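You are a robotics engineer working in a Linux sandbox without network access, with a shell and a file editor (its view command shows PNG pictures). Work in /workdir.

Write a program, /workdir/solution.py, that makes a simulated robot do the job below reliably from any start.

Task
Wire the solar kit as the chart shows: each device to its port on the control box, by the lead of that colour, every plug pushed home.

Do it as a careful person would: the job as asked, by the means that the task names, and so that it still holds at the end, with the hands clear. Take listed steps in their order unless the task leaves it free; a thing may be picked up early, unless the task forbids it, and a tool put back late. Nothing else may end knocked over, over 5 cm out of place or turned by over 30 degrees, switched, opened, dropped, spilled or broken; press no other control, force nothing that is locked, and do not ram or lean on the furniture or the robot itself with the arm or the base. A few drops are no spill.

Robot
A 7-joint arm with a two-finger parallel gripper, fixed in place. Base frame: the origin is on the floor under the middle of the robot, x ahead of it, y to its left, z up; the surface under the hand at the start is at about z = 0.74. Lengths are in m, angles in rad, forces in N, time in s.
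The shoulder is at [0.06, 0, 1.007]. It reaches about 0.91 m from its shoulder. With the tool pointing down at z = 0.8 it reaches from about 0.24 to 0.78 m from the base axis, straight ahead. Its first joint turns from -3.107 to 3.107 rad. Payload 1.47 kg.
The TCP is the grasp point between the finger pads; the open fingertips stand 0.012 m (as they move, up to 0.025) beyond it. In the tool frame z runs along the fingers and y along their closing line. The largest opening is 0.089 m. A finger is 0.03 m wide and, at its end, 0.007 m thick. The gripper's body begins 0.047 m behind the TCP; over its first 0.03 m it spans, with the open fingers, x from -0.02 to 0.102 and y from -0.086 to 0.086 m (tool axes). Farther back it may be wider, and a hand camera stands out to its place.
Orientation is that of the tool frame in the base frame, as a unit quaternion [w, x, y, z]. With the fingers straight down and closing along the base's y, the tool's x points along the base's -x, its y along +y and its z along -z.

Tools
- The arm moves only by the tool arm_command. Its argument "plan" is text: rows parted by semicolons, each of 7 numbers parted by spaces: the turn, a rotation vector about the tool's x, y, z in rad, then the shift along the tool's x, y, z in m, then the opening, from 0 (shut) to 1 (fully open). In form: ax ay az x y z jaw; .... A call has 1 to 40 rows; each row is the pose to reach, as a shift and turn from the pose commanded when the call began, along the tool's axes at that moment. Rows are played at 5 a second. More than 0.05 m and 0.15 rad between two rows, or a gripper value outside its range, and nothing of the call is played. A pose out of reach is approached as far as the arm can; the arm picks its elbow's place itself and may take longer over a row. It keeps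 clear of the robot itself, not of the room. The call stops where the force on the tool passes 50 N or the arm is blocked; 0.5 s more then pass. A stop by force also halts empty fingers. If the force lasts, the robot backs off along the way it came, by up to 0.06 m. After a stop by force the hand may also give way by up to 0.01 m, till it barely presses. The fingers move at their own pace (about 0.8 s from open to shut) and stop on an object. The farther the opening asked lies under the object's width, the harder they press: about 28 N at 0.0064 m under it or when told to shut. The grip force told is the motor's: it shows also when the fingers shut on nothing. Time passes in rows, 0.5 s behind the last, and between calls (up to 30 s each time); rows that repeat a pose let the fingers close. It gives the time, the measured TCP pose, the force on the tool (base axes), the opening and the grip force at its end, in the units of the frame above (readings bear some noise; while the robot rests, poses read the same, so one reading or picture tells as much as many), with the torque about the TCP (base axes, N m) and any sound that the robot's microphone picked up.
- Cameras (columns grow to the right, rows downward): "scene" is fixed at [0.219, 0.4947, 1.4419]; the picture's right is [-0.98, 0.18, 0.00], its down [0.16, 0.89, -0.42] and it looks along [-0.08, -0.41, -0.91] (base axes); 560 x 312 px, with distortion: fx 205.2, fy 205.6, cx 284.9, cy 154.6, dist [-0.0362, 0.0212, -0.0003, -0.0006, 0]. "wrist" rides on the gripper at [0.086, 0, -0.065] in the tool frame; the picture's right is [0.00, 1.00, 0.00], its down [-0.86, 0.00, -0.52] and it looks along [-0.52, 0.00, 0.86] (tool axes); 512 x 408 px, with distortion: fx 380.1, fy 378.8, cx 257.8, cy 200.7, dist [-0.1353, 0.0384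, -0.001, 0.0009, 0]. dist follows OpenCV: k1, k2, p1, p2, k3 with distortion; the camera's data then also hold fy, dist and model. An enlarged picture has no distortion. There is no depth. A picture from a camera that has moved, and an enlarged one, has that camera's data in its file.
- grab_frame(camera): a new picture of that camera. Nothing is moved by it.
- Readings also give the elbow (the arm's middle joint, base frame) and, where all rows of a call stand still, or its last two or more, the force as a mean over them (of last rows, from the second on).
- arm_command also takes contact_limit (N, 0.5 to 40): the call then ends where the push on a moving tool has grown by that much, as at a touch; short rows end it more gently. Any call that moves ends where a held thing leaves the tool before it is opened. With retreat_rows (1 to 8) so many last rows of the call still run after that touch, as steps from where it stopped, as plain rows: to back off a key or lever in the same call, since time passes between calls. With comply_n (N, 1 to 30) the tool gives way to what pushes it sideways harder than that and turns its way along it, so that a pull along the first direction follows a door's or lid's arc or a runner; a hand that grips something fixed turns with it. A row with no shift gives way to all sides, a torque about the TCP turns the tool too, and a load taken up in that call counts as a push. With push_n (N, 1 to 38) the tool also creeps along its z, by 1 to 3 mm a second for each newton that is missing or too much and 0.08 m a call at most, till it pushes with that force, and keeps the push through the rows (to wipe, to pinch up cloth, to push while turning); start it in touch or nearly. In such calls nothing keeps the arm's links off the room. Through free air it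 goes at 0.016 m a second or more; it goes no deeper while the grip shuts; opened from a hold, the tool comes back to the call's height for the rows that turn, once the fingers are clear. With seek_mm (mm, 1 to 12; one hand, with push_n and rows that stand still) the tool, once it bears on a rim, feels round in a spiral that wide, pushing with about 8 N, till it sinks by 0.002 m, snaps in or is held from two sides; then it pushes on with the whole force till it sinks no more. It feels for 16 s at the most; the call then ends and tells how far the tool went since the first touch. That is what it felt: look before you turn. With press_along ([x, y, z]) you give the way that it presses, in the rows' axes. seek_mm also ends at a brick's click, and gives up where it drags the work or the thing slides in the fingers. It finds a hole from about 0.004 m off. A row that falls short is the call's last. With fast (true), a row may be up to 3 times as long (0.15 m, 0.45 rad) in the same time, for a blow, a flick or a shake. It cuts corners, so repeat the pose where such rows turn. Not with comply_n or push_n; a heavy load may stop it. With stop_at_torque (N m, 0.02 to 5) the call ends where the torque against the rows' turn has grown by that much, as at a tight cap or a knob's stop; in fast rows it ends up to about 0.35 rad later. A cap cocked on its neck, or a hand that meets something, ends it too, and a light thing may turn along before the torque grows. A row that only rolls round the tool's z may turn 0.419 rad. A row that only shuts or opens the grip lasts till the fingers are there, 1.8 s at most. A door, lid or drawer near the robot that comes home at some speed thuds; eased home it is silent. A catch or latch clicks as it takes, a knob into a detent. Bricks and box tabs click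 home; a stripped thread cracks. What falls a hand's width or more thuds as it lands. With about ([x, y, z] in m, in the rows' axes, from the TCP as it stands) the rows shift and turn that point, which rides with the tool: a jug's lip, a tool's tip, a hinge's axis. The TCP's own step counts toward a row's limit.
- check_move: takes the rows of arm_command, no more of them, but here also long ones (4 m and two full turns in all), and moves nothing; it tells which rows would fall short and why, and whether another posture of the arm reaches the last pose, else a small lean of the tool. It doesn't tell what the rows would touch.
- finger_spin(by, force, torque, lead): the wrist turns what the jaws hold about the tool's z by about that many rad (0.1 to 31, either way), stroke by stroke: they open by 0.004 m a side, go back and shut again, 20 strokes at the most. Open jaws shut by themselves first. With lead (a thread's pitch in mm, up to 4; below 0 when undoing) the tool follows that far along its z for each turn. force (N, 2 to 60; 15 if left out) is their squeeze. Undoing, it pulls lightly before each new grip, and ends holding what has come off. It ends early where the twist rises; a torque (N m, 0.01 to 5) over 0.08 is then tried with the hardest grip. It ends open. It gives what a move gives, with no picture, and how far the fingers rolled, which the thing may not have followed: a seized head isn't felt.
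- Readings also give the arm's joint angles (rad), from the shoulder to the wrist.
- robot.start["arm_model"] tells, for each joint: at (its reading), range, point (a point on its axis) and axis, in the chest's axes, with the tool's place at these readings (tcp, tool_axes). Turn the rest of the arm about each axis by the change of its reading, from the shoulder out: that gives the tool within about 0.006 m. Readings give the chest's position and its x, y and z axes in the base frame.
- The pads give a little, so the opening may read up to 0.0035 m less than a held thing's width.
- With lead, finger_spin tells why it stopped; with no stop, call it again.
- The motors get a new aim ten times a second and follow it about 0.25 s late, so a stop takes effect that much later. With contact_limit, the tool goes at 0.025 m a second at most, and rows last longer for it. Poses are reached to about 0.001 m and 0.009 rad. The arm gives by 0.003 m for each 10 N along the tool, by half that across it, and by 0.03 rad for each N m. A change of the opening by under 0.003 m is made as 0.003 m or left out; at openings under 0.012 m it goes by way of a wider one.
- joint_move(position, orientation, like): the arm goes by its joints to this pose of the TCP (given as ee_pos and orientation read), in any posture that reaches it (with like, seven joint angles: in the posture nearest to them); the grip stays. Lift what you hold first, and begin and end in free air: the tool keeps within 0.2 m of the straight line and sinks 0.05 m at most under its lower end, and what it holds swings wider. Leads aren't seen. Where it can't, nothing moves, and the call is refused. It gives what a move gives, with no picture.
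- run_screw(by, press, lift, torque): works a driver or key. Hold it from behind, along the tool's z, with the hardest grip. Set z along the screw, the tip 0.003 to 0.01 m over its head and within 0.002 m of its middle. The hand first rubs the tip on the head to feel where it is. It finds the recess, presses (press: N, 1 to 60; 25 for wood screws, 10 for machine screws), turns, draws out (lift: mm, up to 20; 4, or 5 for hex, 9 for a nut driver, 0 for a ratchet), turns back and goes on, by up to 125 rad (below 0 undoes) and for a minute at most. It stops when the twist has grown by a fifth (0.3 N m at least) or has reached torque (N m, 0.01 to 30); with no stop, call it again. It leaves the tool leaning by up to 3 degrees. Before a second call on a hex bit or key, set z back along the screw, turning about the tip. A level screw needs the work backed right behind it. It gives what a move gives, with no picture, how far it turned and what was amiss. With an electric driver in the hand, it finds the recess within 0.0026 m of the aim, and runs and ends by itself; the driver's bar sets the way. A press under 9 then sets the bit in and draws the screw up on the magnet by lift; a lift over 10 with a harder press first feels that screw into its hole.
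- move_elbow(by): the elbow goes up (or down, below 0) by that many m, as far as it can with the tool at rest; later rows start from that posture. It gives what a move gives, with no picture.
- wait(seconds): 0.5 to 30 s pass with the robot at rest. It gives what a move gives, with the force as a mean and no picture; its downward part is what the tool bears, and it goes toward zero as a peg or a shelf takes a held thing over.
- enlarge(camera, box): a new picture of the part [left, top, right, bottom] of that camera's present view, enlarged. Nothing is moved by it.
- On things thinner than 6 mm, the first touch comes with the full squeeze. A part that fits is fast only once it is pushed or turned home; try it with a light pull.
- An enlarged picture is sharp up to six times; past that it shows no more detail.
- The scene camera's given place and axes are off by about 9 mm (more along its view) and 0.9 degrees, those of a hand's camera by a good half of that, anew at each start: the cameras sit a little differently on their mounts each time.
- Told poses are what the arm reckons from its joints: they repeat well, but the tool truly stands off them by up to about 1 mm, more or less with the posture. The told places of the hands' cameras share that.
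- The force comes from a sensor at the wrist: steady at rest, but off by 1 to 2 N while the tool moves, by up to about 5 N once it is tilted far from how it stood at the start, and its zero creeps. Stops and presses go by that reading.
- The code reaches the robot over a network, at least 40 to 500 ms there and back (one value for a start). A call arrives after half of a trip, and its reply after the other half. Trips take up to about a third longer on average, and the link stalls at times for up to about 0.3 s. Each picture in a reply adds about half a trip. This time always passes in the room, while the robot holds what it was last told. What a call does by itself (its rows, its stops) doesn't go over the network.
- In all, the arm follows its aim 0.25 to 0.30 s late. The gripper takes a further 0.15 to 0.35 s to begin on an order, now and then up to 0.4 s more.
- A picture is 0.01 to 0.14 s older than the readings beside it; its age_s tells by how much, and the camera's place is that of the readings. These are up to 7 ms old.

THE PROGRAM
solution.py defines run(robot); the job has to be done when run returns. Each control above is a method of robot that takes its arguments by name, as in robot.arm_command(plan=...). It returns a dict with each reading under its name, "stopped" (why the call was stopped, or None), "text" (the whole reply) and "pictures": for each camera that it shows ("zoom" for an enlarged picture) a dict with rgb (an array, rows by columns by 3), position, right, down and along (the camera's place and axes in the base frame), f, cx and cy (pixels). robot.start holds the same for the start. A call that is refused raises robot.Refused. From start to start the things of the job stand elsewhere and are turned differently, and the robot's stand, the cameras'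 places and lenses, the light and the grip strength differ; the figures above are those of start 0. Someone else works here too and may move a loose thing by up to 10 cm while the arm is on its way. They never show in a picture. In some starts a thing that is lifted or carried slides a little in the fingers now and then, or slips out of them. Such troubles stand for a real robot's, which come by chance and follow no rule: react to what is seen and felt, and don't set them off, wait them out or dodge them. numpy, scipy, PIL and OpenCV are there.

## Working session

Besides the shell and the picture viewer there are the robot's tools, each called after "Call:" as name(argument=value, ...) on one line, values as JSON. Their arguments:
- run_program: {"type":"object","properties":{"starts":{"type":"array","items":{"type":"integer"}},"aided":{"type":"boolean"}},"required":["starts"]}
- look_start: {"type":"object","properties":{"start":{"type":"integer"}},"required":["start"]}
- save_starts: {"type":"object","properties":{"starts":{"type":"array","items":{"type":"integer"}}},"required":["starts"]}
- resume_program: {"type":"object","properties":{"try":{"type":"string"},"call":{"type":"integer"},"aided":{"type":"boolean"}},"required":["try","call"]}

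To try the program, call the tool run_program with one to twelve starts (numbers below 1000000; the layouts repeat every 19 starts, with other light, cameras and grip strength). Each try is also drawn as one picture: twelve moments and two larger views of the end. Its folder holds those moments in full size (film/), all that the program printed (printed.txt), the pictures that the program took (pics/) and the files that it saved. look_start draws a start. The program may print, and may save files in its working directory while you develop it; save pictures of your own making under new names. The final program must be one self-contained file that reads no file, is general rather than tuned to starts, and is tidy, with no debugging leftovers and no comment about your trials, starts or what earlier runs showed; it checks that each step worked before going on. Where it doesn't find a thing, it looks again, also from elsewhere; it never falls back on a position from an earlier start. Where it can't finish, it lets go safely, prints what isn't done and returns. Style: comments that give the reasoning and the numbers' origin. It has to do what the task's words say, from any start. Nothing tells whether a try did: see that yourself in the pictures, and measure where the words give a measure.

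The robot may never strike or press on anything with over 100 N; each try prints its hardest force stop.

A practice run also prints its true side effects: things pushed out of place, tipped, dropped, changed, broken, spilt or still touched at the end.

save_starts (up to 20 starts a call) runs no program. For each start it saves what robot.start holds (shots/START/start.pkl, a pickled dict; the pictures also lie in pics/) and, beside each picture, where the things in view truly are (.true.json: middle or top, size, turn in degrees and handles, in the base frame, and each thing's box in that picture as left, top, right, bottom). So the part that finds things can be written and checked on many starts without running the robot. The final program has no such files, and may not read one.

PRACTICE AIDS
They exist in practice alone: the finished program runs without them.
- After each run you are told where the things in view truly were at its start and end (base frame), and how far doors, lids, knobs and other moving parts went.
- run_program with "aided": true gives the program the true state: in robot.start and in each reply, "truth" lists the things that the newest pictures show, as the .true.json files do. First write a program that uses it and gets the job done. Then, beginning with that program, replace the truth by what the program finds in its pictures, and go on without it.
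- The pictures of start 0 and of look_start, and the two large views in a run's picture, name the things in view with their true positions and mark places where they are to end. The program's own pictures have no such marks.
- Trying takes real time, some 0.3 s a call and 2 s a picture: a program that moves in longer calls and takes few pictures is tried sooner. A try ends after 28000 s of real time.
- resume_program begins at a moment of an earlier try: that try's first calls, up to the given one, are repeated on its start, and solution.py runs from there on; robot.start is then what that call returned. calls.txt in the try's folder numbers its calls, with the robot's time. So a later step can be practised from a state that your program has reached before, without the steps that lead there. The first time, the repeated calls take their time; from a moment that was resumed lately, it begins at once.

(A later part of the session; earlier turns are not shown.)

```bash
cd /workdir && cat src/table.py src/kit.py
```

```text
@dataclass
class Plug:
    """A plug that lies on the table."""
    colour: str
    middle: np.ndarray
    yaw: float                  # where its pin points
    score: float
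    cord: np.ndarray = None     # points along its cord, from the strain relief on


class TableMap:
    """The table in front of the devices as seen from above, 1 mm to the cell, with a layer for each lead."""
    STEP, FRONT, RIGHT, SHAPE = 0.001, -0.37, -0.52, (410, 1000)

    def __init__(self, origin, yaw, is_open):
        self.axes = np.array([heading(yaw), left_of(yaw)])
        self.corner = at_level(origin, TABLE + 0.005) + (self.FRONT, self.RIGHT) @ self.axes
        self.cells = self.corner + np.moveaxis(np.indices(self.SHAPE), 0, -1) * self.STEP @ self.axes
        self.open = is_open(self.cells)
        self.range = np.full(self.SHAPE, np.inf)
        self.layers = {colour: np.zeros(self.SHAPE, np.float32) for colour in TINTS}
        self.wood = None

    def paste(self, picture, hidden):
        """Takes over what this picture shows from nearer than those before it."""
        rgb, inside = picture.sample(self.cells, hidden)
        inside &= self.open
        if inside.sum() < 1000:
            return
        chroma, light = tint(cv2.GaussianBlur(rgb, (0, 0), 0.7))
        typical = np.median(np.c_[chroma[inside], light[inside]], 0)
        if self.wood is None:
            self.wood = typical
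        # The wood's own brightness is taken from the surroundings, since the arm's shadow lies across it.
        ground = cv2.medianBlur(np.uint8(np.where(inside, light, typical[2]) * 45), 71) / np.float32(45)
        distance = np.linalg.norm(self.cells - picture.c, axis=-1)
        better = inside & (distance < self.range + 0.02)
        self.range[better] = distance[better]
        for colour, layer in self.layers.items():
            layer[better] = share(chroma[better] - self.wood[:2], (light - ground)[better], colour)

    def read(self, layer, points):
        index = (points - self.corner) @ self.axes.T / self.STEP
        return map_coordinates(layer, np.moveaxis(index, -1, 0), order=1)

    def others(self, colour):
        return np.max([layer for name, layer in self.layers.items() if name != colour], 0)

    def plugs(self, colour):
        """The plugs of that colour, best first: a body with a cord behind it and nothing of its colour around it."""
        own, side = self.layers[colour], plug_width(colour) / 2
        covered = np.maximum(own, 0.6 * self.others(colour))
        nose = HALF_BODY + (PIN if colour == USB_LEAD else 0)     # the USB shell is as bright as the body
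        body, tail = patch((-0.013, 0.013), side - 0.001), patch((-0.036, -0.015), 0.001)
        around = ((0.5, patch((-0.013, 0.013), side + 0.004, side + 0.0015)),
                  (0.4, patch((nose + 0.002, nose + 0.007), side)),
                  (0.3, patch((-0.023, -0.016), side + 0.001, 0.0055)))

        def score(middle, yaw):
            return (self.read(covered, placed(body, middle, yaw)).mean(-1)
                    + 0.45 * self.read(covered, placed(tail, middle, yaw)).mean(-1)
                    - sum(weight * self.read(own, placed(part, middle, yaw)).mean(-1) for weight, part in around))

        fill = cv2.GaussianBlur(own, (0, 0), 4)[::3, ::3]
        seeds = np.argwhere(fill > 0.52)
        seeds = self.cells[::3, ::3][tuple(seeds[np.argsort(-fill[tuple(seeds.T)])[:300]].T)]
        yaws = np.linspace(-np.pi, np.pi, 32, endpoint=False)
        scores = np.array([score(seeds, np.full(len(seeds), yaw)) for yaw in yaws])
        found = []
        while scores.size and scores.max() > 0.8 and len(found) < 4:
            k, i = np.unravel_index(scores.argmax(), scores.shape)
            x = np.array([*seeds[i, :2], yaws[k]])
            fit = minimize(lambda x: -score(at_level(x, 0), x[2]), x, method='Nelder-Mead', options=dict(
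                initial_simplex=[x, *(x + np.diag([0.002, 0.002, 0.08]))], xatol=1e-3, fatol=1e-3))
            plug = Plug(colour, at_level(fit.x, TABLE + plug_height(colour) / 2), wrap(fit.x[2]), -fit.fun)
            scores[:, i] = 0
            scores[:, (np.abs((seeds - plug.middle) @ heading(plug.yaw)) < 0.026)
                   & (np.abs((seeds - plug.middle) @ left_of(plug.yaw)) < side + 0.002)] = 0
            found.append(plug)
        found = sorted((plug for plug in found if plug.score > 0.95), key=lambda plug: -plug.score)
        for plug in found:
            plug.cord = self.trace(colour, plug.middle - heading(plug.yaw) * 0.024, plug.yaw + np.pi, 0.3)
        # Bright parts of the robot's stand show at the table's front edge, but they have no cord.
        return [plug for plug in found if len(plug.cord) > 30 or (plug.middle - self.corner) @ self.axes[0] > 0.065]

    def cord_ends(self, colour):
        """Both ends of the longest stretch of this lead's cord that shows, each as a plug with no score."""
        seeds, longest = self.cells[blurred(self.layers[colour], 1.5) > 0.55], []
        yaws = np.linspace(0, np.pi, 12, endpoint=False)
        for seed in seeds[::len(seeds) // 12 + 1]:
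            yaw = yaws[self.read(self.layers[colour], placed(patch((-0.015, 0.015), 0), seed, yaws)).mean(1).argmax()]
            cord = np.vstack([self.trace(colour, seed, yaw, 0.45)[:0:-1], self.trace(colour, seed, yaw + np.pi, 0.45)])
            longest = max(longest, cord, key=len)
        ends = (longest, longest[::-1]) if len(longest) > 20 else ()
        return [Plug(colour, cord[0], bearing(cord[0] - cord[4]), 0.0, cord) for cord in ends]

    def covers(self, plug):
        """The colours of the leads that lie across this plug's cord: there they show, and it does not."""
        hidden = plug.cord[self.read(self.layers[plug.colour], plug.cord) < 0.3]
        return {colour for colour, layer in self.layers.items() if (self.read(layer, hidden) > 0.6).any()}

    def before(self, socket):
        """The colours of the leads that come close to a socket."""
        zone = placed(patch((-0.03, -0.004), 0.05), socket.place, socket.yaw)
        return {colour for colour, layer in self.layers.items() if (self.read(layer, zone) > 0.6).sum() > 8}

    def clutter(self, colour, cord, plug=None):
        """Two layers of all that lies about besides this cord and plug: anything, and what is thicker than a cord."""
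        own = self.layers[colour].copy()
        outline = [(cord, 9)] + ([(placed(patch((-0.02, 0.024), 0), plug.middle, plug.yaw),
                                   round(plug_width(colour) / self.STEP) + 5)] if plug else [])
        for points, width in outline:
            cells = np.round((points - self.corner) @ self.axes.T / self.STEP).astype(np.int32)
            cv2.polylines(own, [cells[:, ::-1].copy()], False, 0, width)
        anything = np.maximum(own, self.others(colour))
        thick = cv2.morphologyEx(np.uint8(anything > 0.5), cv2.MORPH_OPEN, np.ones((7, 7)))
        return np.float32(blurred(anything, 1) > 0.4), np.float32(cv2.dilate(thick, np.ones((3, 3))))

    def trace(self, colour, point, yaw, length):
        """Follows a cord from a point on, also under other cords. Returns its points, 4 mm apart."""
        ridge = cv2.GaussianBlur(self.layers[colour], (0, 0), 1.5)
        ridge = np.maximum(ridge, 0.35 * cv2.GaussianBlur(self.others(colour), (0, 0), 1.5))
        # Arcs 24 mm long, which may set off a little askew; a cord bends no tighter than a radius of 13 mm.
        askew, bend = (a.ravel() for a in np.meshgrid(np.linspace(-0.3, 0.3, 7), np.linspace(-0.3, 0.3, 13)))
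        turns = askew[:, None] + bend[:, None] * np.arange(0.5, 6)
        points = [np.array(point)]
        while len(points) * CORD < length:
            steps = CORD * np.stack([np.cos(yaw + turns), np.sin(yaw + turns), 0 * turns], -1)
            value = self.read(ridge, points[-1] + steps.cumsum(1)).mean(1) - 0.15 * np.abs(askew) - 0.2 * np.abs(bend)
            k = value.argmax()
            if value[k] < 0.22:
                break
            points.append(points[-1] + steps[k, 0])
            yaw += askew[k] + bend[k]
        return np.array(points)


def patch(along, outer, inner=0.0):
    """Points 2 mm apart or less that fill a strip on either side of the x axis."""
    x = np.linspace(*along, int((along[1] - along[0]) / 0.002) + 2)
    y = np.linspace(inner, outer, int((outer - inner) / 0.002) + 2)
    return block(x, np.unique(np.r_[-y, y]), (0,))


def placed(points, middle, yaw):
    """Points given along and across a heading, for one place or for many."""
    cos, sin = np.cos(yaw)[..., None], np.sin(yaw)[..., None]
    x, y = points[:, 0], points[:, 1]
    return np.asarray(middle)[..., None, :] + np.stack([x * cos - y * sin, x * sin + y * cos, 0 * x * cos], -1)


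class Eye:
    """The hand camera."""

    def __init__(self, arm):
        self.arm, self.mount = arm, np.zeros(6)
        self.first = Picture(arm.robot.start['pictures']['wrist'])
        self.place, self.axes = arm.R.T @ (self.first.c - arm.p), arm.R.T @ self.first.R

    def facing(self, target, R, distance, above=0.0):
        """The TCP's place at which the target shows that far off, and by that angle above the picture's middle."""
        return target - R @ (self.place + self.axes @ (0, -np.sin(above), np.cos(above)) * distance)

    def go(self, target, R, distance, above=0.0):
        """Turns the camera on a target, if the hand has room there."""
        p = self.facing(target, R, distance, above)
        return self.arm.gap(hand_points(p, R, self.arm.jaw)) > 0.006 and self.arm.reach(p, R)

    def look(self):
        return Picture(self.arm.robot.grab_frame(camera='wrist')['pictures']['wrist'], self.mount)

    def fingers(self, picture):
        """The part of a picture that the fingers hide."""
        arm, hidden = self.arm, np.zeros((picture.height, picture.width), np.uint8)
        for side in (-1, 1):
            finger = block((-0.017, 0.017), side * (arm.jaw / 2 + np.array([-0.003, 0.02])), (-0.02, TIP))
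            cv2.fillConvexPoly(hidden, hull(picture.pixels(finger @ arm.R.T + arm.p)).astype(np.int32), 1)
        return hidden

    def zoom(self, points):
        """An enlarged picture of the part of the present view that holds these points."""
        arm, size = self.arm, np.array([self.first.width, self.first.height])
        local = (points - arm.p) @ arm.R - self.place
        uv = self.first.pixels(self.first.c + local @ self.axes @ self.first.R.T)
        # The box keeps the picture's shape, and past six times there is no more detail.
        extent = np.ceil(size * np.clip((np.ptp(uv, axis=0) / size).max(), 1 / 6, 1))
        corner = np.clip(np.round((uv.min(0) + uv.max(0) - extent) / 2), 0, size - extent)
        reply = arm.robot.enlarge(camera='wrist', box=[int(v) for v in (*corner, *corner + extent)])
        return Picture(reply['pictures']['zoom'], self.mount)


@dataclass(eq=False)
class Socket:
    name: str
    colour: str
    place: np.ndarray = None    # the middle of its mouth, once it is found
    yaw: float = 0.0            # the way into it
    filled: bool = False        # its plug is in it
    home: bool = False          # and has been heard or seen to be home
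    sightings: list = field(default_factory=list)

    def around(self, sideways, up):
        return placed(block((0,), (-sideways, sideways), (0,)), self.place, self.yaw)[[0, 0, 1, 1]] + np.outer(
            (-up, up, -up, up), UP)


class Kit:
    """Where the box, the row of devices and their sockets are."""

    def __init__(self, eye):
        self.eye, self.arm = eye, eye.arm
        self.ports = [Socket(port + ' port', colour) for colour, port, _ in CHART]
        self.devices = [Socket(device, colour) for colour, _, device in CHART]
        self.sockets = self.ports + self.devices
        self.box = self.box_yaw = self.origin = self.yaw = None
        self.spots, self.row_known = [], False

    def point(self, u, v, z=TABLE):
        """Row axes: u runs into the devices' faces from their line, v to the left from the box."""
        return at_level(self.origin + u * heading(self.yaw) + v * left_of(self.yaw), z)

    def uv(self, points):
        return (points - self.origin) @ heading(self.yaw), (points - self.origin) @ left_of(self.yaw)

    def box_gap(self, points):
        local = points - self.box
        return np.maximum.reduce([-local @ heading(self.box_yaw), np.abs(local @ left_of(self.box_yaw)) - BOX[1] / 2,
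                                  points[..., 2] - TABLE - BOX[2]])

    def gaps(self, points):
        """How far each point is from the box, from the devices (taken as one wall) and from the plugs in place."""
        (u, v), z = self.uv(points), points[..., 2]
        wall = np.maximum(-u, z - DEVICE_TOP)
        lamps = [device.place for device in self.devices[1:3] if device.place is not None]
        if len(lamps) == 2:
            wall = np.maximum(wall, BOX_BAY - np.abs(v - self.uv(np.mean(lamps, 0))[1]))
        gaps = [wall, 0.15 - u, self.box_gap(points)]      # the chart stands 0.26 behind
        for socket in self.sockets:
            if socket.filled:
                local = points - socket.place
                gaps.append(np.maximum.reduce([-local @ heading(socket.yaw) - 0.045, local[..., 2] - 0.008,
                                               np.abs(local @ left_of(socket.yaw)) - 0.009, -local[..., 2] - 0.02]))
        return np.minimum.reduce(gaps)

    def gap(self, points):
        return self.gaps(points).min()

    def is_open(self, points):
        """Which points lie on the table in front of the kit."""
        u, v = self.uv(points)
        return (self.gaps(points) > 0) & (u > TABLE_FRONT - 0.01) & (v > TABLE_RIGHT - 0.01) & (v < TABLE_LEFT + 0.01)

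    def box_stayed(self, picture, hidden):
        """Whether the box's top is orange all over, as far as this picture shows it."""
        top = placed(patch((0.006, BOX[0] - 0.006), BOX[1] / 2 - 0.006), at_level(self.box, TABLE + BOX[2]), self.box_yaw)
        rgb, inside = picture.sample(top[None], hidden)
        return inside.mean() < 0.3 or is_orange(rgb)[inside].mean() > 0.9

    def set_box(self, middle, yaw):
        self.box, self.box_yaw = middle, yaw
        for k, port in enumerate(self.ports):
            port.place, port.yaw = middle + left_of(yaw) * PORT_PITCH * (2 - k), yaw

    def find_box(self, azimuth):
        """Looks for the box from high up, first at this azimuth and then further and further round."""
        self.arm.grip(FULL_OPENING)     # half-shut fingers would hide it
        for swing in (0, 0.5, -0.5, 1.1, -1.1):
            aim, lean = azimuth + swing, 0.0
            while lean < 0.3 and self.arm.reach(heading(aim) * 0.36 + UP * 1.12, tool(aim, lean)):
                overlap, middle, yaw = find_box(self.eye.look())
                log('box', overlap, middle, yaw)
                if overlap > 0.87:
                    self.set_box(middle, yaw)
                    return True
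                if overlap < 0.4:
                    break
                aim, lean = bearing(middle), lean + 0.2
        return False

    def sight_ports(self):
        """Finds the five ports in the present view; they have to agree on how far they are off."""
        picture = self.eye.zoom(np.vstack([port.around(0.028, 0.022) for port in self.ports]))
        best = {port: socket_spots(picture, port.place, port.yaw, port.colour == USB_LEAD, (0.017, 0.012))[:1]
                for port in self.ports}
        best = {port: spots[0] for port, spots in best.items() if spots and spots[0].score > 0.4}
        if len(best) < 3:
            return False
        shifts = np.array([spot.place() - port.place for port, spot in best.items()])
        agree = np.linalg.norm(shifts - np.median(shifts, 0), axis=1) < 0.004
        log('  ports', ['%.2f' % spot.score for spot in best.values()], np.median(shifts, 0), agree.sum())
        if agree.sum() < 3:
            return False
        for port in itertools.compress(best, agree):
            port.sightings.append(best[port])
        return True

    def calibrate(self):
        """Fits the camera's mount and the box's place to the sightings of the ports from all sides."""
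        spots = [(2 - k, spot) for k, port in enumerate(self.ports) for spot in port.sightings]

        def errors(x):
            pictures = {spot.picture: Picture(spot.picture.data, x[:6]) for _, spot in spots}
            misses = [(pictures[spot.picture].pixels(x[6:9] + left_of(x[9]) * PORT_PITCH * k) - spot.pixel)
                      / spot.picture.K[0, 0] for k, spot in spots]
            # Sightings are good to about 0.002 rad; the mount is off by about 5 mm and half a degree.
            return np.r_[np.ravel(misses) / 0.002, x[:3] / 0.005, x[3:6] / 0.009, (x[8] - SOCKET_LEVEL) / 0.0005]

        fit = least_squares(errors, np.r_[self.eye.mount, self.box, self.box_yaw], loss='soft_l1', x_scale=0.001)
        self.eye.mount = fit.x[:6]
        self.set_box(at_level(fit.x[6:9], SOCKET_LEVEL), fit.x[9])
        log('  fit', fit.x, 'rms %.2f' % np.sqrt(np.mean(fit.fun[:-7] ** 2)))
        return np.sqrt(np.mean(fit.fun[:-7] ** 2)) < 2.5

    def study_box(self):
        """Looks at the ports from five sides: turning the camera about them shows how it sits on its mount."""
        self.origin, self.yaw, self.arm.gap = self.box, self.box_yaw, self.gap
        self.arm.grip(0.03)
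        seen = 0
        for port in self.ports:
            port.sightings = []
        for swing, lean, distance in ((0, 0.3, 0.27), (0, 0.65, 0.21), (-0.6, 0.35, 0.24), (0, 0.2, 0.21),
                                      (0.6, 0.35, 0.24), (0.3, 0.5, 0.25), (-0.3, 0.5, 0.25)):
            if seen < 5 and self.eye.go(self.box, tool(self.box_yaw + swing, lean), distance) and self.sight_ports():
                seen += 1
                fits = self.calibrate()
        self.origin, self.yaw = self.box, self.box_yaw
        return seen >= 4 and fits

    def measure(self, socket, reach, least=0.4):
        """The socket as the present view shows it within reach (sideways, up) of where it is thought to be."""
        picture = self.eye.zoom(socket.around(reach[0] + 0.013, reach[1] + 0.012))
        spots = socket_spots(picture, socket.place, socket.yaw, socket.colour == USB_LEAD, reach)
        log('  measure', socket.name, [('%.2f' % s.score, s.kind(), s.place() - socket.place) for s in spots[:2]])
        return spots[0] if spots and spots[0].score > least else None

    def correct(self, socket, place):
        if socket in self.ports:
            self.set_box(self.box + place - socket.place, self.box_yaw)
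        else:
            socket.place = place

    def find_devices(self, swing=0.0, close=False):
        """Goes along the row: at first higher than any device, since the box may stand askew to it."""
        for v in (0.23, -0.22, -0.39):
            middle, R = self.point(0, v, SOCKET_LEVEL), tool(self.yaw + swing, 0.4 if close else 0.2)
            if (self.eye.go(middle, R, 0.28) if close and self.row_known else
                    self.arm.reach(at_level(self.eye.facing(middle, R, 0.4), DEVICE_TOP + 0.04), R)):
                picture = self.eye.zoom(np.array([middle + side * left_of(self.yaw) for side in (-0.15, 0.15)]))
                for usb, depth in itertools.product((False, True), ruler(0.01 if self.row_known else 0.13, 0.02)):
                    self.spots += socket_spots(picture, middle + depth * heading(self.yaw), self.yaw, usb, (0.13, 0.02))
                self.name_devices(self.fit_row())
            if all(device.place is not None for device in self.devices):
                break

    def fit_row(self):
        """The devices' sockets stand on one line. Finds it and returns the spots on it, best first."""
        distinct = []
        for spot in sorted(self.spots, key=lambda spot: -spot.score):
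            if (spot.score > (0.55 if spot.usb else 0.45) and spot.kind()
                    and abs((spot.place() - self.box) @ left_of(self.box_yaw)) > BOX[1] / 2 + 0.025
                    and all(np.linalg.norm(spot.place() - other.place()) > 0.015 for other in distinct)):
                distinct.append(spot)
        places = np.array([spot.place() for spot in distinct]).reshape(-1, 3)
        weights = np.array([spot.score for spot in distinct]) ** 3
        best, members = 0.0, np.zeros(len(places), bool)
        for a, b in itertools.permutations(places[:12], 2):
            yaw = bearing(a - b) - np.pi / 2
            near = np.abs((places - a) @ heading(yaw)) < 0.006
            if (np.linalg.norm(a - b) > 0.08 and abs(wrap(yaw - self.box_yaw)) < 0.6
                    and abs((self.box - a) @ heading(yaw)) < 0.13 and weights[near].sum() > best):
                best, members = weights[near].sum(), near
        if best < 0.9:
            return []
        u, v = self.uv(places[members])
        slope, offset = np.polyfit(v, u, 1, w=weights[members])
        self.origin, self.yaw = self.point(offset, 0, SOCKET_LEVEL), self.yaw - np.arctan(slope)
        self.row_known = members.sum() >= 3
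        return list(itertools.compress(distinct, members))

    def name_devices(self, spots):
        """A device is known by the face around its socket. Of the pale ones the round lamp's is the whiter."""
        dark, pale, teal, brown = ([spot for spot in spots if spot.kind() == kind]
                                   for kind in ('dark', 'pale', 'teal', 'brown'))
        lamps = sorted(pale[:2], key=lambda spot: -spot.ground.sum()) if len(pale) > 1 else []
        for device, found in zip(self.devices, (dark, lamps, lamps[1:], teal, brown)):
            device.yaw = self.yaw
            if found and self.row_known and device.place is None:
                device.place = found[0].place()
                log('  device', device.name, np.array(self.uv(device.place)), '%.2f' % found[0].score)

    def find_missing(self):
        """Looks for the devices that are not found yet from nearer, and from either side."""
        for swing in (0.0, 0.4, -0.4):
            if any(device.place is None for device in self.devices):
                log('NOTE missing devices')
                self.find_devices(swing, close=True)

    def survey(self):
        overlap, middle, _ = find_box(Picture(self.arm.robot.start['pictures']['scene']))
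        azimuth = bearing(middle) if overlap > 0.5 else 0.0
        for swing in (0, 0.2, -0.2):
            if self.find_box(azimuth + swing) and self.study_box():
                self.find_devices()
                self.find_missing()
                return True
        return False
```

```bash
cd /workdir && cat src/plan.py; cat sm.py prof.py; sh build.sh src/plan.py src/job.py; python3 -c "import solution"
```

```text
@dataclass
class Hold:
    """A way to take hold of a lead that lies on the table."""
    p: np.ndarray               # the TCP with the fingertips on the table
    R: np.ndarray
    jaw: float                  # the opening on the way down
    width: float                # what the fingers should then find between them
    tips: float = 0.0           # how far above the table the fingertips stay

    def raised(self, by):
        return self.p + UP * by, self.R


def standing(point, R, jaw):
    """The TCP's place above a point at which the lowest corner of the fingertips touches the table."""
    return at_level(point, TABLE - hand_points(np.zeros(3), R, jaw)[:, 2].min())


def firm_hold(colour, middle, yaw):
    """The hold for plugging in: as deep as the table allows, and far enough back for the tips to clear the socket's face."""
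    R, jaw = tool(yaw, LEAN), plug_width(colour) + 0.008
    return Hold(standing(middle - heading(yaw) * GRIP_BACK, R, jaw), R, jaw, plug_width(colour))


def home_pose(socket):
    """The tool's pose when a plug in the firm hold is home."""
    hold = firm_hold(socket.colour, socket.place - heading(socket.yaw) * HALF_BODY, socket.yaw)
    return hold.raised(SOCKET_LEVEL - TABLE - plug_height(socket.colour) / 2)


def finger_zone(along, width, jaw):
    return patch(along, jaw / 2 + 0.008, width / 2 + 0.002)


def spread_out(places, cost, count):
    """Indices of the cheapest places, 6 cm apart: what the joints refuse at one place they mostly refuse near it too."""
    order = np.argsort(cost)
    for _ in range(count):
        if len(order):
            yield order[0]
            order = order[np.linalg.norm(places[order] - places[order[0]], axis=1) > 0.06]


class Planner:
    """Works out from a map of the table how a plug can be got at."""

    def __init__(self, kit, table):
        self.kit, self.arm, self.table = kit, kit.arm, table

    def share(self, layer, zone, middle, yaw):
        return self.table.read(layer, placed(zone, middle, yaw)).mean(-1)

    def fits(self, hold):
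        return self.kit.gap(hand_points(hold.p, hold.R, hold.jaw)) > 0.004

    def anchor(self, colour):
        """Where the lead's other end is fixed, if it is."""
        return next((socket.place for socket in self.kit.sockets if socket.colour == colour and socket.filled), None)

    def crossed(self, plug):
        """Whether another lead lies across the plug."""
        axis = placed(patch((-0.024, 0.014), 0.001), plug.middle, plug.yaw)
        return (self.table.read(self.table.others(plug.colour), axis) > 0.6).mean() > 0.02

    def lies_free(self, plug):
        """The leaning fingertips touch the table with their rear half; in front they clear a cord, but not a plug."""
        anything, thick = self.table.clutter(plug.colour, plug.cord[:8], plug)
        hold = firm_hold(plug.colour, plug.middle, plug.yaw)
        return (not self.crossed(plug)
                and self.share(anything, finger_zone((-0.02, -0.004), hold.width, hold.jaw), plug.middle, plug.yaw) < 0.02
                and self.share(thick, finger_zone((-0.022, 0.011), hold.width, hold.jaw), plug.middle, plug.yaw) < 0.02)

    def route(self, colour, hold, p, R, height, then=()):
        """A way from a hold up, across and to p, R that the hand clears and the joints allow, or None."""
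        top, end, anchor = at_level(hold.p, height), at_level(p, max(height, p[2])), self.anchor(colour)
        if anchor is not None and np.linalg.norm(anchor - hold.p) > LEAD_LENGTH - 0.09:
            # A stretched lead has no slack for the lift, so the hand gives way towards its other end.
            top = top + unit(at_level(anchor - hold.p, 0)) * 0.04
        short = turn_of(R @ hold.R.T)[2]
        # Where the last joint would run out, the plug goes the long way round, higher, to pass over its own cord.
        for swing, rise in [(short, 0.0)] + [(short - np.sign(short) * 2 * np.pi, 0.05)] * bool(then):
            tries = 0
            for out in (0.0, 0.04, 0.08, 0.13, 0.19):
                bow = UP * rise - heading(self.kit.yaw) * out
                way = [(hold.p, hold.R), (top + at_level(bow, 0) / 4, hold.R)] + [
                    (top + (end - top) * t + bow * np.sin(np.pi * t) ** 0.7, turn(UP * swing * t) @ hold.R)
                    for t in (0.25, 0.5, 0.75)] + [(end, R), (p, R)]
                if tries < 2 and self.arm.clearance(way, hold.width) > 0.003:
                    if self.arm.can_follow([hold.raised(0.08), *way, *then]):
                        return way
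                    tries += 1
        return None

    def way_to(self, plug, socket):
        """The way on which the plug, taken in the firm hold, goes straight to this socket, or None."""
        hold, (home, R) = firm_hold(plug.colour, plug.middle, plug.yaw), home_pose(socket)
        before = at_level(home - heading(socket.yaw) * 0.05, CARRY)
        return self.route(plug.colour, hold, before, R, CARRY, [(home, R)]) if self.fits(hold) else None

    def crowding(self, colour, places, yaws):
        """How much of the other leads lies where this lead's plug would land, to within the 2 cm that it strays."""
        clutter = np.float32(self.table.others(colour) > 0.4)
        return (3 * self.share(clutter, patch((-0.04, 0.035), 0.025)[::3], places, yaws)
                + 2 * self.share(clutter, patch((-0.06, 0.06), 0.045)[::7], places, yaws)
                + np.abs(self.kit.uv(places)[0] + 0.15))

    def hoist(self, plug, hold, landing, end, yaw, then=()):
        """(lift, rest): hoists the whole lead clear and pays it out again. None if the arm can't.

        A lead that is drawn straight from under another stays linked with it, and the two then tug at the box.
        Paid out from above it lies on top of all others: its far plug at the landing, and the hand at `end`
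        with this plug pointing along yaw. All of it is done over the table's middle, in case anything falls.
        """
        (u, v), travel = self.kit.uv(plug.cord[:40].mean(0)), bearing(end - landing)
        middle = self.kit.point(np.clip(u, -0.17, -0.13), np.clip(v, -0.28, 0.24), TABLE + 0.3)
        flip = wrap(bearing(-hold.R[:, 0]) - plug.yaw)

        def leaning(p, pointing, share=1.0):
            """Far out, the hand gets to the top only if it leans outwards."""
            lean = share * np.clip((np.hypot(*p[:2]) - 0.42) * 5, 0, 0.8)
            return p, turn(-left_of(bearing(p)) * lean) @ tool(pointing + flip)

        # Paid out straight behind the hand, the cord gets no twist, and the far plug comes to lie flat; the
        # lean twists it by as much as it is. Where the joints don't allow this, a round plug may land any way up.
        lean = np.clip((np.hypot(*landing[:2]) - 0.42) * 5, 0, 0.8) * np.sin(travel - bearing(landing))
        aside = wrap(travel - yaw)
        for part in (1.0, 0.7) if plug.colour == USB_LEAD else (1.0, 0.5, 0.0):
            pointing = yaw + part * (aside + lean)
            # The cord hangs 4 cm behind the hand. The way down bulges, so that the far plug tips over towards the hand.
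            above, top = at_level(landing + heading(pointing) * 0.04, HOIST), at_level(middle, HOIST)
            down = [leaning(above, pointing)] + [
                leaning(at_level(above + (end - above) * across, end[2] + (HOIST - 0.04 - end[2]) * high),
                        yaw + part * (aside * still + lean * (1 - across)), 1 - across)
                for across, high, still in ((0, 1, 1), (0.47, 0.8, 1), (0.83, 0.42, 0.5))]
            down.append((end, turn(UP * (yaw - plug.yaw)) @ hold.R))
            short = wrap(pointing - plug.yaw)
            for swing in (short, short - np.sign(short) * 2 * np.pi):
                turned = [leaning(top + (above - top) * way, plug.yaw + swing * t) for way, t in ((0, 0.2), (0.3, 0.45), (0.6, 0.7))]
                lift, rest = [(hold.p, hold.R), hold.raised(0.04), (middle, hold.R), turned[0]], turned[1:] + down
                if (self.arm.clearance(lift + rest, hold.width) > 0.003
                        and self.arm.can_follow([hold.raised(0.08), *lift, *rest, *then])):
                    log('    landing', np.array(self.kit.uv(landing)), 'swing %.1f part %.1f' % (swing, part))
                    return lift, rest
        return None

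    def hoist_to(self, plug, socket, other):
        """The hoist that brings a lead's first plug to this socket and lays the second ready for the other."""
        kit, hold, (home, R) = self.kit, firm_hold(plug.colour, plug.middle, plug.yaw), home_pose(socket)
        before, places = at_level(home - heading(socket.yaw) * 0.05, CARRY), self.landings(plug.colour)
        span, yaws = np.linalg.norm((places - before)[:, :2], axis=1), bearing(places - before)
        # The free plug lands on the side of its own socket, so that the lead will make a plain loop.
        side = np.sign((other.place - socket.place) @ left_of(kit.yaw))
        cost = (self.crowding(plug.colour, places, yaws) + np.abs(span - 0.32) + 5 * np.maximum(np.abs(span - 0.31) - 0.08, 0)
                + 10 * (side * (places - socket.place) @ left_of(kit.yaw) < 0.15))
        for k in spread_out(places, cost, 5 * self.fits(hold)):
            if self.way_to(Plug(plug.colour, at_level(places[k], plug.middle[2]), yaws[k], 0), other):
                way = self.hoist(plug, hold, places[k], before, socket.yaw, [(home, R)])
                if way:
                    return way
        return None

    def lay_out(self, plug, holds):
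        """(hold, lift, rest) that hoists a loose lead and lays it out with both plugs in the open."""
        places = self.landings(plug.colour)
        cost = self.crowding(plug.colour, places, np.full(len(places), self.kit.yaw + np.pi / 2))
        for hold in itertools.islice(holds, 4):
            for k in spread_out(places, cost, 2):
                j = np.argmin(cost + 3 * np.abs(np.linalg.norm(places - places[k], axis=1) - 0.32))
                for far, near in ((places[j], places[k]), (places[k], places[j])):
                    swing = turn(UP * (bearing(near - far) - plug.yaw))
                    end = replace(hold, p=at_level(near + swing @ (hold.p - plug.middle), hold.p[2]), R=swing @ hold.R)
                    way = self.fits(end) and self.hoist(plug, hold, far, end.raised(0.07)[0], bearing(near - far), [end.raised(0)])
                    if way:
                        return hold, *way
        return None

    def body_holds(self, plug):
        """Upright fingers that stop just above the cords take a plug by its upper half."""
        thick, width = self.table.clutter(plug.colour, plug.cord[:8], plug)[1], plug_width(plug.colour)
        for along, flip in itertools.product((0, -0.008, 0.008), (0, np.pi)):
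            point, R, jaw = plug.middle + heading(plug.yaw) * along, tool(plug.yaw + flip), width + 0.008
            hold = Hold(standing(point, R, jaw), R, jaw, width, CORD + 0.0003)
            if self.fits(hold) and self.share(thick, finger_zone((-0.016, 0.016), width, jaw), point, plug.yaw) < 0.02:
                yield hold

    def cord_holds(self, colour, cord, indices, plug=None):
        """Holds on the cord at those of its points where it lies alone."""
        for k in indices:
            stretch = cord[max(k - 6, 0):k + 7]
            yaw, anything = bearing(stretch[0] - stretch[-1]), self.table.clutter(colour, stretch, plug)[0]
            point = stretch[2:-2].mean(0)
            if self.share(anything, finger_zone((-0.016, 0.016), 0, 0.016), point, yaw) < 0.02:
                for flip in (0, np.pi):
                    hold = Hold(standing(point, tool(yaw + flip), 0.016), tool(yaw + flip), 0.016, CORD)
                    if self.fits(hold):
                        yield hold

    def landings(self, colour):
        """Places in the open middle of the table that the lead reaches."""
        kit, anchor = self.kit, self.anchor(colour)
        places = np.array([kit.point(u, v) for u in np.arange(-0.24, -0.07, 0.01) for v in np.arange(-0.36, 0.33, 0.01)])
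        places = places[(np.hypot(*places[:, :2].T) > 0.3) & (kit.gaps(places + UP * 0.03) > 0.04)]
        return places if anchor is None else places[np.linalg.norm(places - anchor, axis=1) < LEAD_LENGTH - 0.1]

    def move_plug(self, plug, holds, sockets):
        """(hold, way) that lays the plug where the firm hold can take it and bring it to one of the sockets."""
        # The cord is springy: a plug stays as it is laid only if it points away from where its cord lies,
        # and if it has been drawn there rather than pushed.
        pivot = plug.cord[30] if len(plug.cord) > 30 else plug.middle - heading(plug.yaw) * 0.14
        places = self.landings(plug.colour)
        yaws = bearing(places - pivot) + wrap(plug.yaw - bearing(plug.middle - pivot)) / 2
        moved, pushed = (np.linalg.norm(places - plug.middle, axis=1),
                         np.linalg.norm(plug.middle - pivot) - np.linalg.norm(places - pivot, axis=1))
        clutter = self.table.clutter(plug.colour, plug.cord[:30], plug)[0]
        cost = (moved + (moved < 0.025) + 2 * np.maximum(pushed, 0)
                + 3 * self.share(clutter, patch((-0.026, 0.022), 0.022)[::3], places, yaws)
                + self.share(clutter, patch((-0.04, 0.034), 0.034)[::7], places, yaws))
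        for hold in itertools.islice(holds, 4):
            order, tries = np.argsort(cost)[:400], 0
            while len(order) and tries < 4:
                k, order = order[0], order[1:]
                laid = Plug(plug.colour, at_level(places[k], plug.middle[2]), yaws[k], 0)
                swing, firm = turn(UP * (yaws[k] - plug.yaw)), firm_hold(plug.colour, laid.middle, laid.yaw)
                end = replace(hold, p=laid.middle + swing @ (hold.p - plug.middle), R=swing @ hold.R, jaw=hold.jaw + 0.01)
                if self.fits(end) and self.fits(replace(firm, jaw=firm.jaw + 0.025)):
                    way = self.route(plug.colour, hold, end.p, end.R, hold.p[2] + 0.045)
                    if way and any(self.way_to(laid, socket) for socket in sockets):
                        return hold, way
                    # What the joints refuse at one place they mostly refuse near it too.
                    order, tries = order[np.linalg.norm(places[order] - places[k], axis=1) > 0.06], tries + 1
        return None

    def drag_cord(self, colour, cord, holds):
        """(hold, way) that draws the cord's first point, and what hangs on it, after the hand into the open."""
        places = self.landings(colour)
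        middle = np.linalg.norm(places - self.kit.point(-0.16, 0), axis=1)
        for hold in itertools.islice(holds, 6):
            drawn = np.linalg.norm(places - cord[0], axis=1) - np.linalg.norm(hold.p - cord[0])
            cost = 2 * np.abs(drawn - 0.08) + 0.5 * np.linalg.norm(places - hold.p, axis=1) + 0.5 * middle
            for k in np.argsort(cost)[:100:20]:
                end = replace(hold, p=at_level(places[k], hold.p[2]), jaw=hold.jaw + 0.01)
                way = self.fits(end) and self.route(colour, hold, end.p, end.R, hold.p[2] + 0.08)
                if way:
                    return hold, way
        return None

    def rake(self, plug):
        """(hold, pull): shut fingers, slanted away from the kit, go down behind the cord and draw it out."""
        kit, best = self.kit, (np.inf, None)
        anything, thick = self.table.clutter(plug.colour, plug.cord[:25], plug)
        distance = kit.gaps(plug.middle + UP * 0.05)
        for k, side in itertools.product(range(4, min(len(plug.cord) - 3, 14), 3), (-1, 1)):
            yaw = bearing(plug.cord[k - 3] - plug.cord[k + 3])
            inward = left_of(yaw) * np.sign(left_of(yaw) @ heading(kit.yaw))
            R = tool(bearing(inward) - side * np.pi / 2, 0, side * 0.6)
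            edge = at_level(plug.cord[k] + inward * 0.007, TABLE)
            hold = Hold(edge - R @ (0, -side * 0.007, TIP), R, 0.0, 0.0)
            pull = -inward * np.clip(0.085 - distance + 0.002 * k, 0.03, 0.07)
            track = patch((-0.008, np.linalg.norm(pull) + 0.012), 0.017)
            cost = (0.002 * k + self.share(anything, track, edge, bearing(pull))
                    + 3 * self.share(thick, track, edge, bearing(pull)))
            way = [(hold.p + UP * 0.08 + pull / 2, R), hold.raised(0.03), hold.raised(0), (hold.p + pull, R)]
            if (cost < best[0] and inward @ heading(kit.yaw) > 0.5 and self.arm.clearance(way, 0) > 0.002
                    and self.arm.can_follow(way)):
                best = cost, (hold, pull)
        return best[1]
import sys,re
# one line per action
for r in sys.argv[1:]:
    print('==',r); out=[]; cur=None
    for l in open(f'/workdir/runs/{r}/log.txt'):
        if l.startswith('>>'):
            m=re.match(r'>> (.*?) (yellow|red|blue|green|white) \[\s*(\S+)\s+(\S+)\s*\] (.*?) ?t \S+ call (\d+)',l)
            out.append('%s %s %s(%.0f,%.0f)%s:'%(m[6],m[1].replace('move by ','').replace('plug in','IN'),m[2][0],float(m[3])*100,float(m[4])*100,m[5].replace(' port','').replace(' lamp','').replace('solar ','').replace('desk ','')))
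        elif not out and 'REFUSED' not in l and not l.startswith(('END','DOUBT')): continue
        elif 'insert' in l: out[-1]+=' '+l.split()[1]+(' F%.0f'%F)
        elif re.match(r'\s+\[.*\] \[',l):
            f=-float(l.split('[')[2].split()[0]); F=f if abs(f)<1 else max(F,f) if 'F' in dir() else f
        elif 'REFUSED' in l: out=out or ['']; out[-1]+=' REF'
        elif l.startswith(('DOUBT','BOX','NOTE')): out=out or ['']; out[-1]+=' '+l.strip()
        elif 'opening' in l:
            o=float(l.split()[1])
            if not(0.0115<o<0.0145 or 0.016<o<0.0185 or 0.003<o<0.005): out[-1]+=' op%.1f'%(o*1e3)
        elif 'lowered' in l:
            h=float(l.split()[1])
            if h>0.0025 and not('body' in out[-1] and h<0.006): out[-1]+=' low%.1f'%(h*1e3)
        elif 'mismatch' in l and float(l.split('mismatch')[1].split()[0])>0.45: out[-1]+=' mis'
        elif 'stop:' in l and not re.search(r'row \d+: the force on the tool changed.*\[\s*\S+\s+\S+\s+0\.00[0-5]',l): out[-1]+=' STOP('+('force' if 'force' in l else l.split('stop:')[1][:45].strip())+')'
        elif 'HEARD' in l and 'snap' not in l: out[-1]+=' '+l.split(':')[1].strip()
        elif l.startswith('check'):
            v=l.split()[-1]
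            if v=='None' or abs(float(v))>0.0015: out[-1]+=' | '+l.strip()[:30]
        elif l.startswith(('END','TIMES')): out.append(l.strip())
    print('\n'.join(out) if len(sys.argv)<3 else '; '.join(o for o in out if not o.startswith('TIMES')))
import re,sys,numpy as np
for r in sys.argv[1:]:
    L=open(f'runs/{r}/log.txt').read().split('\n>>'); out={}
    for blk in L[1:]:
        h=blk.split('\n')[0]; m=re.match(r' plug in (\w+) \[.*\] (.*?) t ',h)
        if not m: continue
        rows=[]
        for l in blk.split('\n'):
            q=re.match(r'^\s+\[\s*(\S+)\s+\S+\s+\S+\s*\] \[\s*(\S+)\s+(\S+)\s+([^\s\]]+)',l)
            if q: rows.append([float(x) for x in q.groups()])
            q=re.match(r'\s+insert (\S+)',l)
            if q:
                a=np.array(rows); rows=[]
                if q[1]!='missed' and len(a):
                    F=-a[:,1]; out.setdefault(m[1],[]).append('%s%s %.0f/%.0f'%('P' if 'port' in m[2] else 'D',{'home':'','stuck':'!'}.get(q[1],'p'),F.max(),F[-1]))
    print(r[2:].replace('_start',':').ljust(5),' | '.join(c[0]+' '+' '.join(out[c]) for c in ('yellow','red','blue','green','white') if c in out))
```

Call:
run_program(starts=[39,40,50,25,27,29])

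```text
start 39: the program ran to its end; ended at 1272 s after 667 calls; force stops 0; side effects: none; picture: runs/030_start39/film.png
truly, at the start (base frame, m): yellow lead middle [0.474, 0.184, 0.742]; yellow plug middle [0.387, 0.075, 0.746], turned 151.0 degrees; yellow plug middle [0.426, 0.053, 0.746], turned 151.0 degrees; red lead middle [0.383, -0.136, 0.743]; red plug middle [0.296, -0.029, 0.746], turned 37.0 degrees; red plug middle [0.332, -0.006, 0.746], turned 30.0 degrees; blue lead middle [0.331, 0.355, 0.742]; blue plug middle [0.295, 0.22, 0.746], turned 174.0 degrees; blue plug middle [0.34, 0.216, 0.746], turned 174.0 degrees; green lead middle [0.523, 0.344, 0.761]; green plug middle [0.46, 0.228, 0.746], turned 152.0 degrees; green plug middle [0.502, 0.209, 0.746], turned 154.0 degrees; white lead middle [0.445, -0.18, 0.743]; white plug middle [0.479, -0.045, 0.745], turned -24.0 degrees; white plug middle [0.52, -0.064, 0.745], turned -23.0 degrees; control box middle [0.605, 0.129, 0.793], turned -85.0 degrees
truly, at the end (base frame, m): yellow lead middle [0.449, 0.359, 0.764]; yellow plug middle [0.534, 0.201, 0.776], turned -88.0 degrees; yellow plug middle [0.54, 0.421, 0.775], turned -93.0 degrees; red lead middle [0.412, 0.252, 0.756]; red plug middle [0.535, 0.163, 0.776], turned 93.0 degrees; red plug middle [0.54, 0.3, 0.777], turned -91.0 degrees; blue lead middle [0.435, 0.012, 0.767]; blue plug middle [0.537, 0.125, 0.776], turned -87.0 degrees; blue plug middle [0.54, -0.04, 0.776], turned 88.0 degrees; green lead middle [0.417, -0.037, 0.755]; green plug middle [0.54, 0.087, 0.776], turned -86.0 degrees; white lead middle [0.446, -0.098, 0.763]; white plug middle [0.541, 0.048, 0.776], turned -82.0 degrees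; control box middle [0.607, 0.129, 0.793], turned -87.0 degrees

start 40: the program ran to its end; ended at 2126 s after 891 calls; force stops 1, the hardest at 63 N; side effects: none; picture: runs/030_start40/film.png
truly, at the start (base frame, m): yellow lead middle [0.224, 0.468, 0.742]; yellow plug middle [0.307, 0.356, 0.746], turned -134.0 degrees; yellow plug middle [0.338, 0.389, 0.746], turned -134.0 degrees; red lead middle [0.499, 0.171, 0.744]; red plug middle [0.361, 0.168, 0.746], turned 81.0 degrees; red plug middle [0.363, 0.19, 0.746], turned 93.0 degrees; blue lead middle [0.074, 0.46, 0.742]; blue plug middle [0.158, 0.348, 0.746], turned -134.0 degrees; blue plug middle [0.189, 0.381, 0.746], turned -134.0 degrees; green lead middle [0.281, 0.55, 0.742]; green plug middle [0.352, 0.43, 0.746], turned -140.0 degrees; green plug middle [0.386, 0.459, 0.746], turned -140.0 degrees; white lead middle [0.477, 0.231, 0.744]; white plug middle [0.39, 0.335, 0.745], turned 32.0 degrees; white plug middle [0.425, 0.363, 0.745], turned 29.0 degrees
truly, at the end (base frame, m): yellow lead middle [0.222, 0.515, 0.753]; yellow plug middle [0.38, 0.527, 0.776], turned -63.0 degrees; yellow plug middle [0.227, 0.679, 0.776], turned 136.0 degrees; red lead middle [0.518, 0.202, 0.748]; red plug middle [0.393, 0.256, 0.747], turned -105.0 degrees; red plug middle [0.429, 0.299, 0.747], turned -149.0 degrees; blue lead middle [0.395, 0.314, 0.758]; blue plug middle [0.552, 0.354, 0.776], turned -45.0 degrees; blue plug middle [0.415, 0.459, 0.776], turned -63.0 degrees; green lead middle [0.453, 0.267, 0.754]; green plug middle [0.431, 0.424, 0.776], turned -63.0 degrees; green plug middle [0.629, 0.276, 0.776], turned 135.0 degrees; white lead middle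 [0.202, 0.494, 0.774]; white plug middle [0.266, 0.382, 0.748], turned -88.0 degrees; white plug middle [0.114, 0.598, 0.757], turned -169.0 degrees
Not done: the red lead is not in the LAMP 1 port.
Not done: the white lead is not in the USB port.
Not done: the red lead is not in the round lamp.
Not done: the white lead is not in the radio.

start 50: the program ran to its end; ended at 1169 s after 629 calls; force stops 0; side effects: none; picture: runs/030_start50/film.png
truly, at the start (base frame, m): yellow lead middle [0.272, 0.327, 0.743]; yellow plug middle [0.399, 0.274, 0.746], turned -103.0 degrees; yellow plug middle [0.409, 0.318, 0.746], turned -103.0 degrees; red lead middle [0.362, 0.029, 0.726]; red plug middle [0.306, 0.155, 0.747], turned 10.0 degrees; red plug middle [0.352, 0.162, 0.747], turned 9.0 degrees; blue lead middle [0.145, 0.453, 0.742]; blue plug middle [0.175, 0.317, 0.746], turned -158.0 degrees; blue plug middle [0.216, 0.333, 0.746], turned -158.0 degrees; green lead middle [0.204, 0.585, 0.742]; green plug middle [0.298, 0.483, 0.746], turned -128.0 degrees; green plug middle [0.326, 0.518, 0.746], turned -128.0 degrees; white lead middle [0.607, 0.155, 0.742]; white plug middle [0.475, 0.201, 0.745], turned 62.0 degrees; white plug middle [0.497, 0.241, 0.745], turned 62.0 degrees
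truly, at the end (base frame, m): yellow lead middle [0.26, 0.46, 0.761]; yellow plug middle [0.395, 0.477, 0.776], turned -39.0 degrees; yellow plug middle [0.227, 0.608, 0.777], turned -43.0 degrees; red lead middle [0.319, 0.449, 0.761]; red plug middle [0.424, 0.454, 0.776], turned -38.0 degrees; red plug middle [0.312, 0.524, 0.777], turned 135.0 degrees; blue lead middle [0.436, 0.275, 0.762]; blue plug middle [0.453, 0.429, 0.776], turned 141.0 degrees; blue plug middle [0.552, 0.283, 0.777], turned 124.0 degrees; green lead middle [0.526, 0.251, 0.757]; green plug middle [0.629, 0.205, 0.777], turned -47.0 degrees; green plug middle [0.484, 0.406, 0.776], turned 142.0 degrees; white lead middle [0.551, 0.184, 0.752]; white plug middle [0.514, 0.381, 0.776], turned -37.0 degrees; white plug middle [0.721, 0.113, 0.776], turned 135.0 degrees

start 25: the program ran to its end; ended at 1039 s after 507 calls; force stops 0; side effects: none; picture: runs/030_start25/film.png
truly, at the start (base frame, m): yellow lead middle [0.336, 0.502, 0.742]; yellow plug middle [0.365, 0.366, 0.746], turned -159.0 degrees; yellow plug middle [0.407, 0.383, 0.746], turned -159.0 degrees; red lead middle [0.505, 0.101, 0.742]; red plug middle [0.401, 0.194, 0.746], turned 39.0 degrees; red plug middle [0.436, 0.223, 0.746], turned 39.0 degrees; blue lead middle [0.105, 0.584, 0.742]; blue plug middle [0.21, 0.492, 0.746], turned -122.0 degrees; blue plug middle [0.234, 0.53, 0.746], turned -122.0 degrees; green lead middle [0.146, 0.648, 0.742]; green plug middle [0.261, 0.57, 0.746], turned -115.0 degrees; green plug middle [0.28, 0.611, 0.747], turned -115.0 degrees; white lead middle [0.641, 0.232, 0.742]; white plug middle [0.527, 0.305, 0.745], turned 56.0 degrees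; white plug middle [0.552, 0.342, 0.745], turned 56.0 degrees; control box middle [0.45, 0.567, 0.793], turned -41.0 degrees
truly, at the end (base frame, m): yellow lead middle [0.187, 0.574, 0.753]; yellow plug middle [0.346, 0.563, 0.776], turned -41.0 degrees; yellow plug middle [0.191, 0.713, 0.776], turned 137.0 degrees; red lead middle [0.246, 0.568, 0.758]; red plug middle [0.375, 0.538, 0.776], turned -40.0 degrees; red plug middle [0.276, 0.63, 0.777], turned 134.0 degrees; blue lead middle [0.444, 0.389, 0.766]; blue plug middle [0.404, 0.514, 0.776], turned -41.0 degrees; blue plug middle [0.513, 0.385, 0.782], turned -40.0 degrees; green lead middle [0.487, 0.337, 0.762]; green plug middle [0.433, 0.489, 0.776], turned -41.0 degrees; green plug middle [0.594, 0.311, 0.776], turned 135.0 degrees; white lead middle [0.509, 0.274, 0.75]; white plug middle [0.463, 0.463, 0.776], turned -38.0 degrees; white plug middle [0.686, 0.219, 0.776], turned 135.0 degrees

start 27: the program ran to its end; ended at 1059 s after 523 calls; force stops 0; side effects: none; picture: runs/030_start27/film.png
truly, at the start (base frame, m): yellow lead middle [0.204, 0.417, 0.742]; yellow plug middle [0.298, 0.314, 0.746], turned -129.0 degrees; yellow plug middle [0.326, 0.349, 0.746], turned -129.0 degrees; red lead middle [0.476, 0.062, 0.742]; red plug middle [0.364, 0.146, 0.746], turned 44.0 degrees; red plug middle [0.397, 0.177, 0.746], turned 44.0 degrees; blue lead middle [0.041, 0.461, 0.742]; blue plug middle [0.121, 0.347, 0.746], turned -135.0 degrees; blue plug middle [0.153, 0.379, 0.746], turned -135.0 degrees; green lead middle [0.21, 0.564, 0.742]; green plug middle [0.272, 0.443, 0.746], turned -152.0 degrees; green plug middle [0.311, 0.464, 0.746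], turned -152.0 degrees; white lead middle [0.514, 0.2, 0.742]; white plug middle [0.392, 0.267, 0.745], turned 52.0 degrees; white plug middle [0.42, 0.303, 0.745], turned 52.0 degrees
truly, at the end (base frame, m): yellow lead middle [0.143, 0.512, 0.752]; yellow plug middle [0.294, 0.519, 0.776], turned -38.0 degrees; yellow plug middle [0.156, 0.679, 0.776], turned 136.0 degrees; red lead middle [0.213, 0.525, 0.756]; red plug middle [0.325, 0.496, 0.776], turned -38.0 degrees; red plug middle [0.241, 0.594, 0.777], turned 135.0 degrees; blue lead middle [0.342, 0.322, 0.762]; blue plug middle [0.356, 0.473, 0.776], turned -37.0 degrees; blue plug middle [0.482, 0.353, 0.776], turned 128.0 degrees; green lead middle [0.452, 0.285, 0.763]; green plug middle [0.386, 0.45, 0.776], turned -36.0 degrees; green plug middle [0.559, 0.275, 0.775], turned 138.0 degrees; white lead middle [0.487, 0.249, 0.753]; white plug middle [0.417, 0.427, 0.776], turned -35.0 degrees; white plug middle [0.651, 0.184, 0.776], turned -45.0 degrees

start 29: the program ran to its end; ended at 1144 s after 605 calls; force stops 0; side effects: none; picture: runs/030_start29/film.png
truly, at the start (base frame, m): yellow lead middle [0.522, 0.161, 0.742]; yellow plug middle [0.49, 0.025, 0.746], turned 176.0 degrees; yellow plug middle [0.535, 0.022, 0.746], turned 176.0 degrees; red lead middle [0.306, -0.187, 0.742]; red plug middle [0.297, -0.048, 0.746], turned -6.0 degrees; red plug middle [0.342, -0.052, 0.746], turned -6.0 degrees; blue lead middle [0.363, 0.224, 0.742]; blue plug middle [0.325, 0.089, 0.746], turned 174.0 degrees; blue plug middle [0.37, 0.084, 0.746], turned 174.0 degrees; green lead middle [0.518, 0.251, 0.743]; green plug middle [0.479, 0.126, 0.746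], turned 156.0 degrees; green plug middle [0.52, 0.108, 0.746], turned 156.0 degrees; white lead middle [0.482, -0.229, 0.742]; white plug middle [0.417, -0.11, 0.745], turned 26.0 degrees; white plug middle [0.457, -0.09, 0.745], turned 26.0 degrees
truly, at the end (base frame, m): yellow lead middle [0.428, 0.264, 0.752]; yellow plug middle [0.563, 0.162, 0.776], turned -93.0 degrees; yellow plug middle [0.54, 0.37, 0.776], turned 90.0 degrees; red lead middle [0.477, 0.222, 0.758]; red plug middle [0.56, 0.124, 0.776], turned -93.0 degrees; red plug middle [0.54, 0.25, 0.777], turned 92.0 degrees; blue lead middle [0.452, 0.01, 0.766]; blue plug middle [0.557, 0.087, 0.775], turned -94.0 degrees; blue plug middle [0.541, -0.09, 0.776], turned 90.0 degrees; green lead middle [0.429, -0.084, 0.756]; green plug middle [0.538, -0.2, 0.777], turned -89.0 degrees; green plug middle [0.556, 0.048, 0.776], turned -92.0 degrees; white lead middle [0.454, -0.161, 0.754]; white plug middle [0.554, 0.009, 0.776], turned -88.0 degrees; white plug middle [0.54, -0.329, 0.775], turned 88.0 degrees
```

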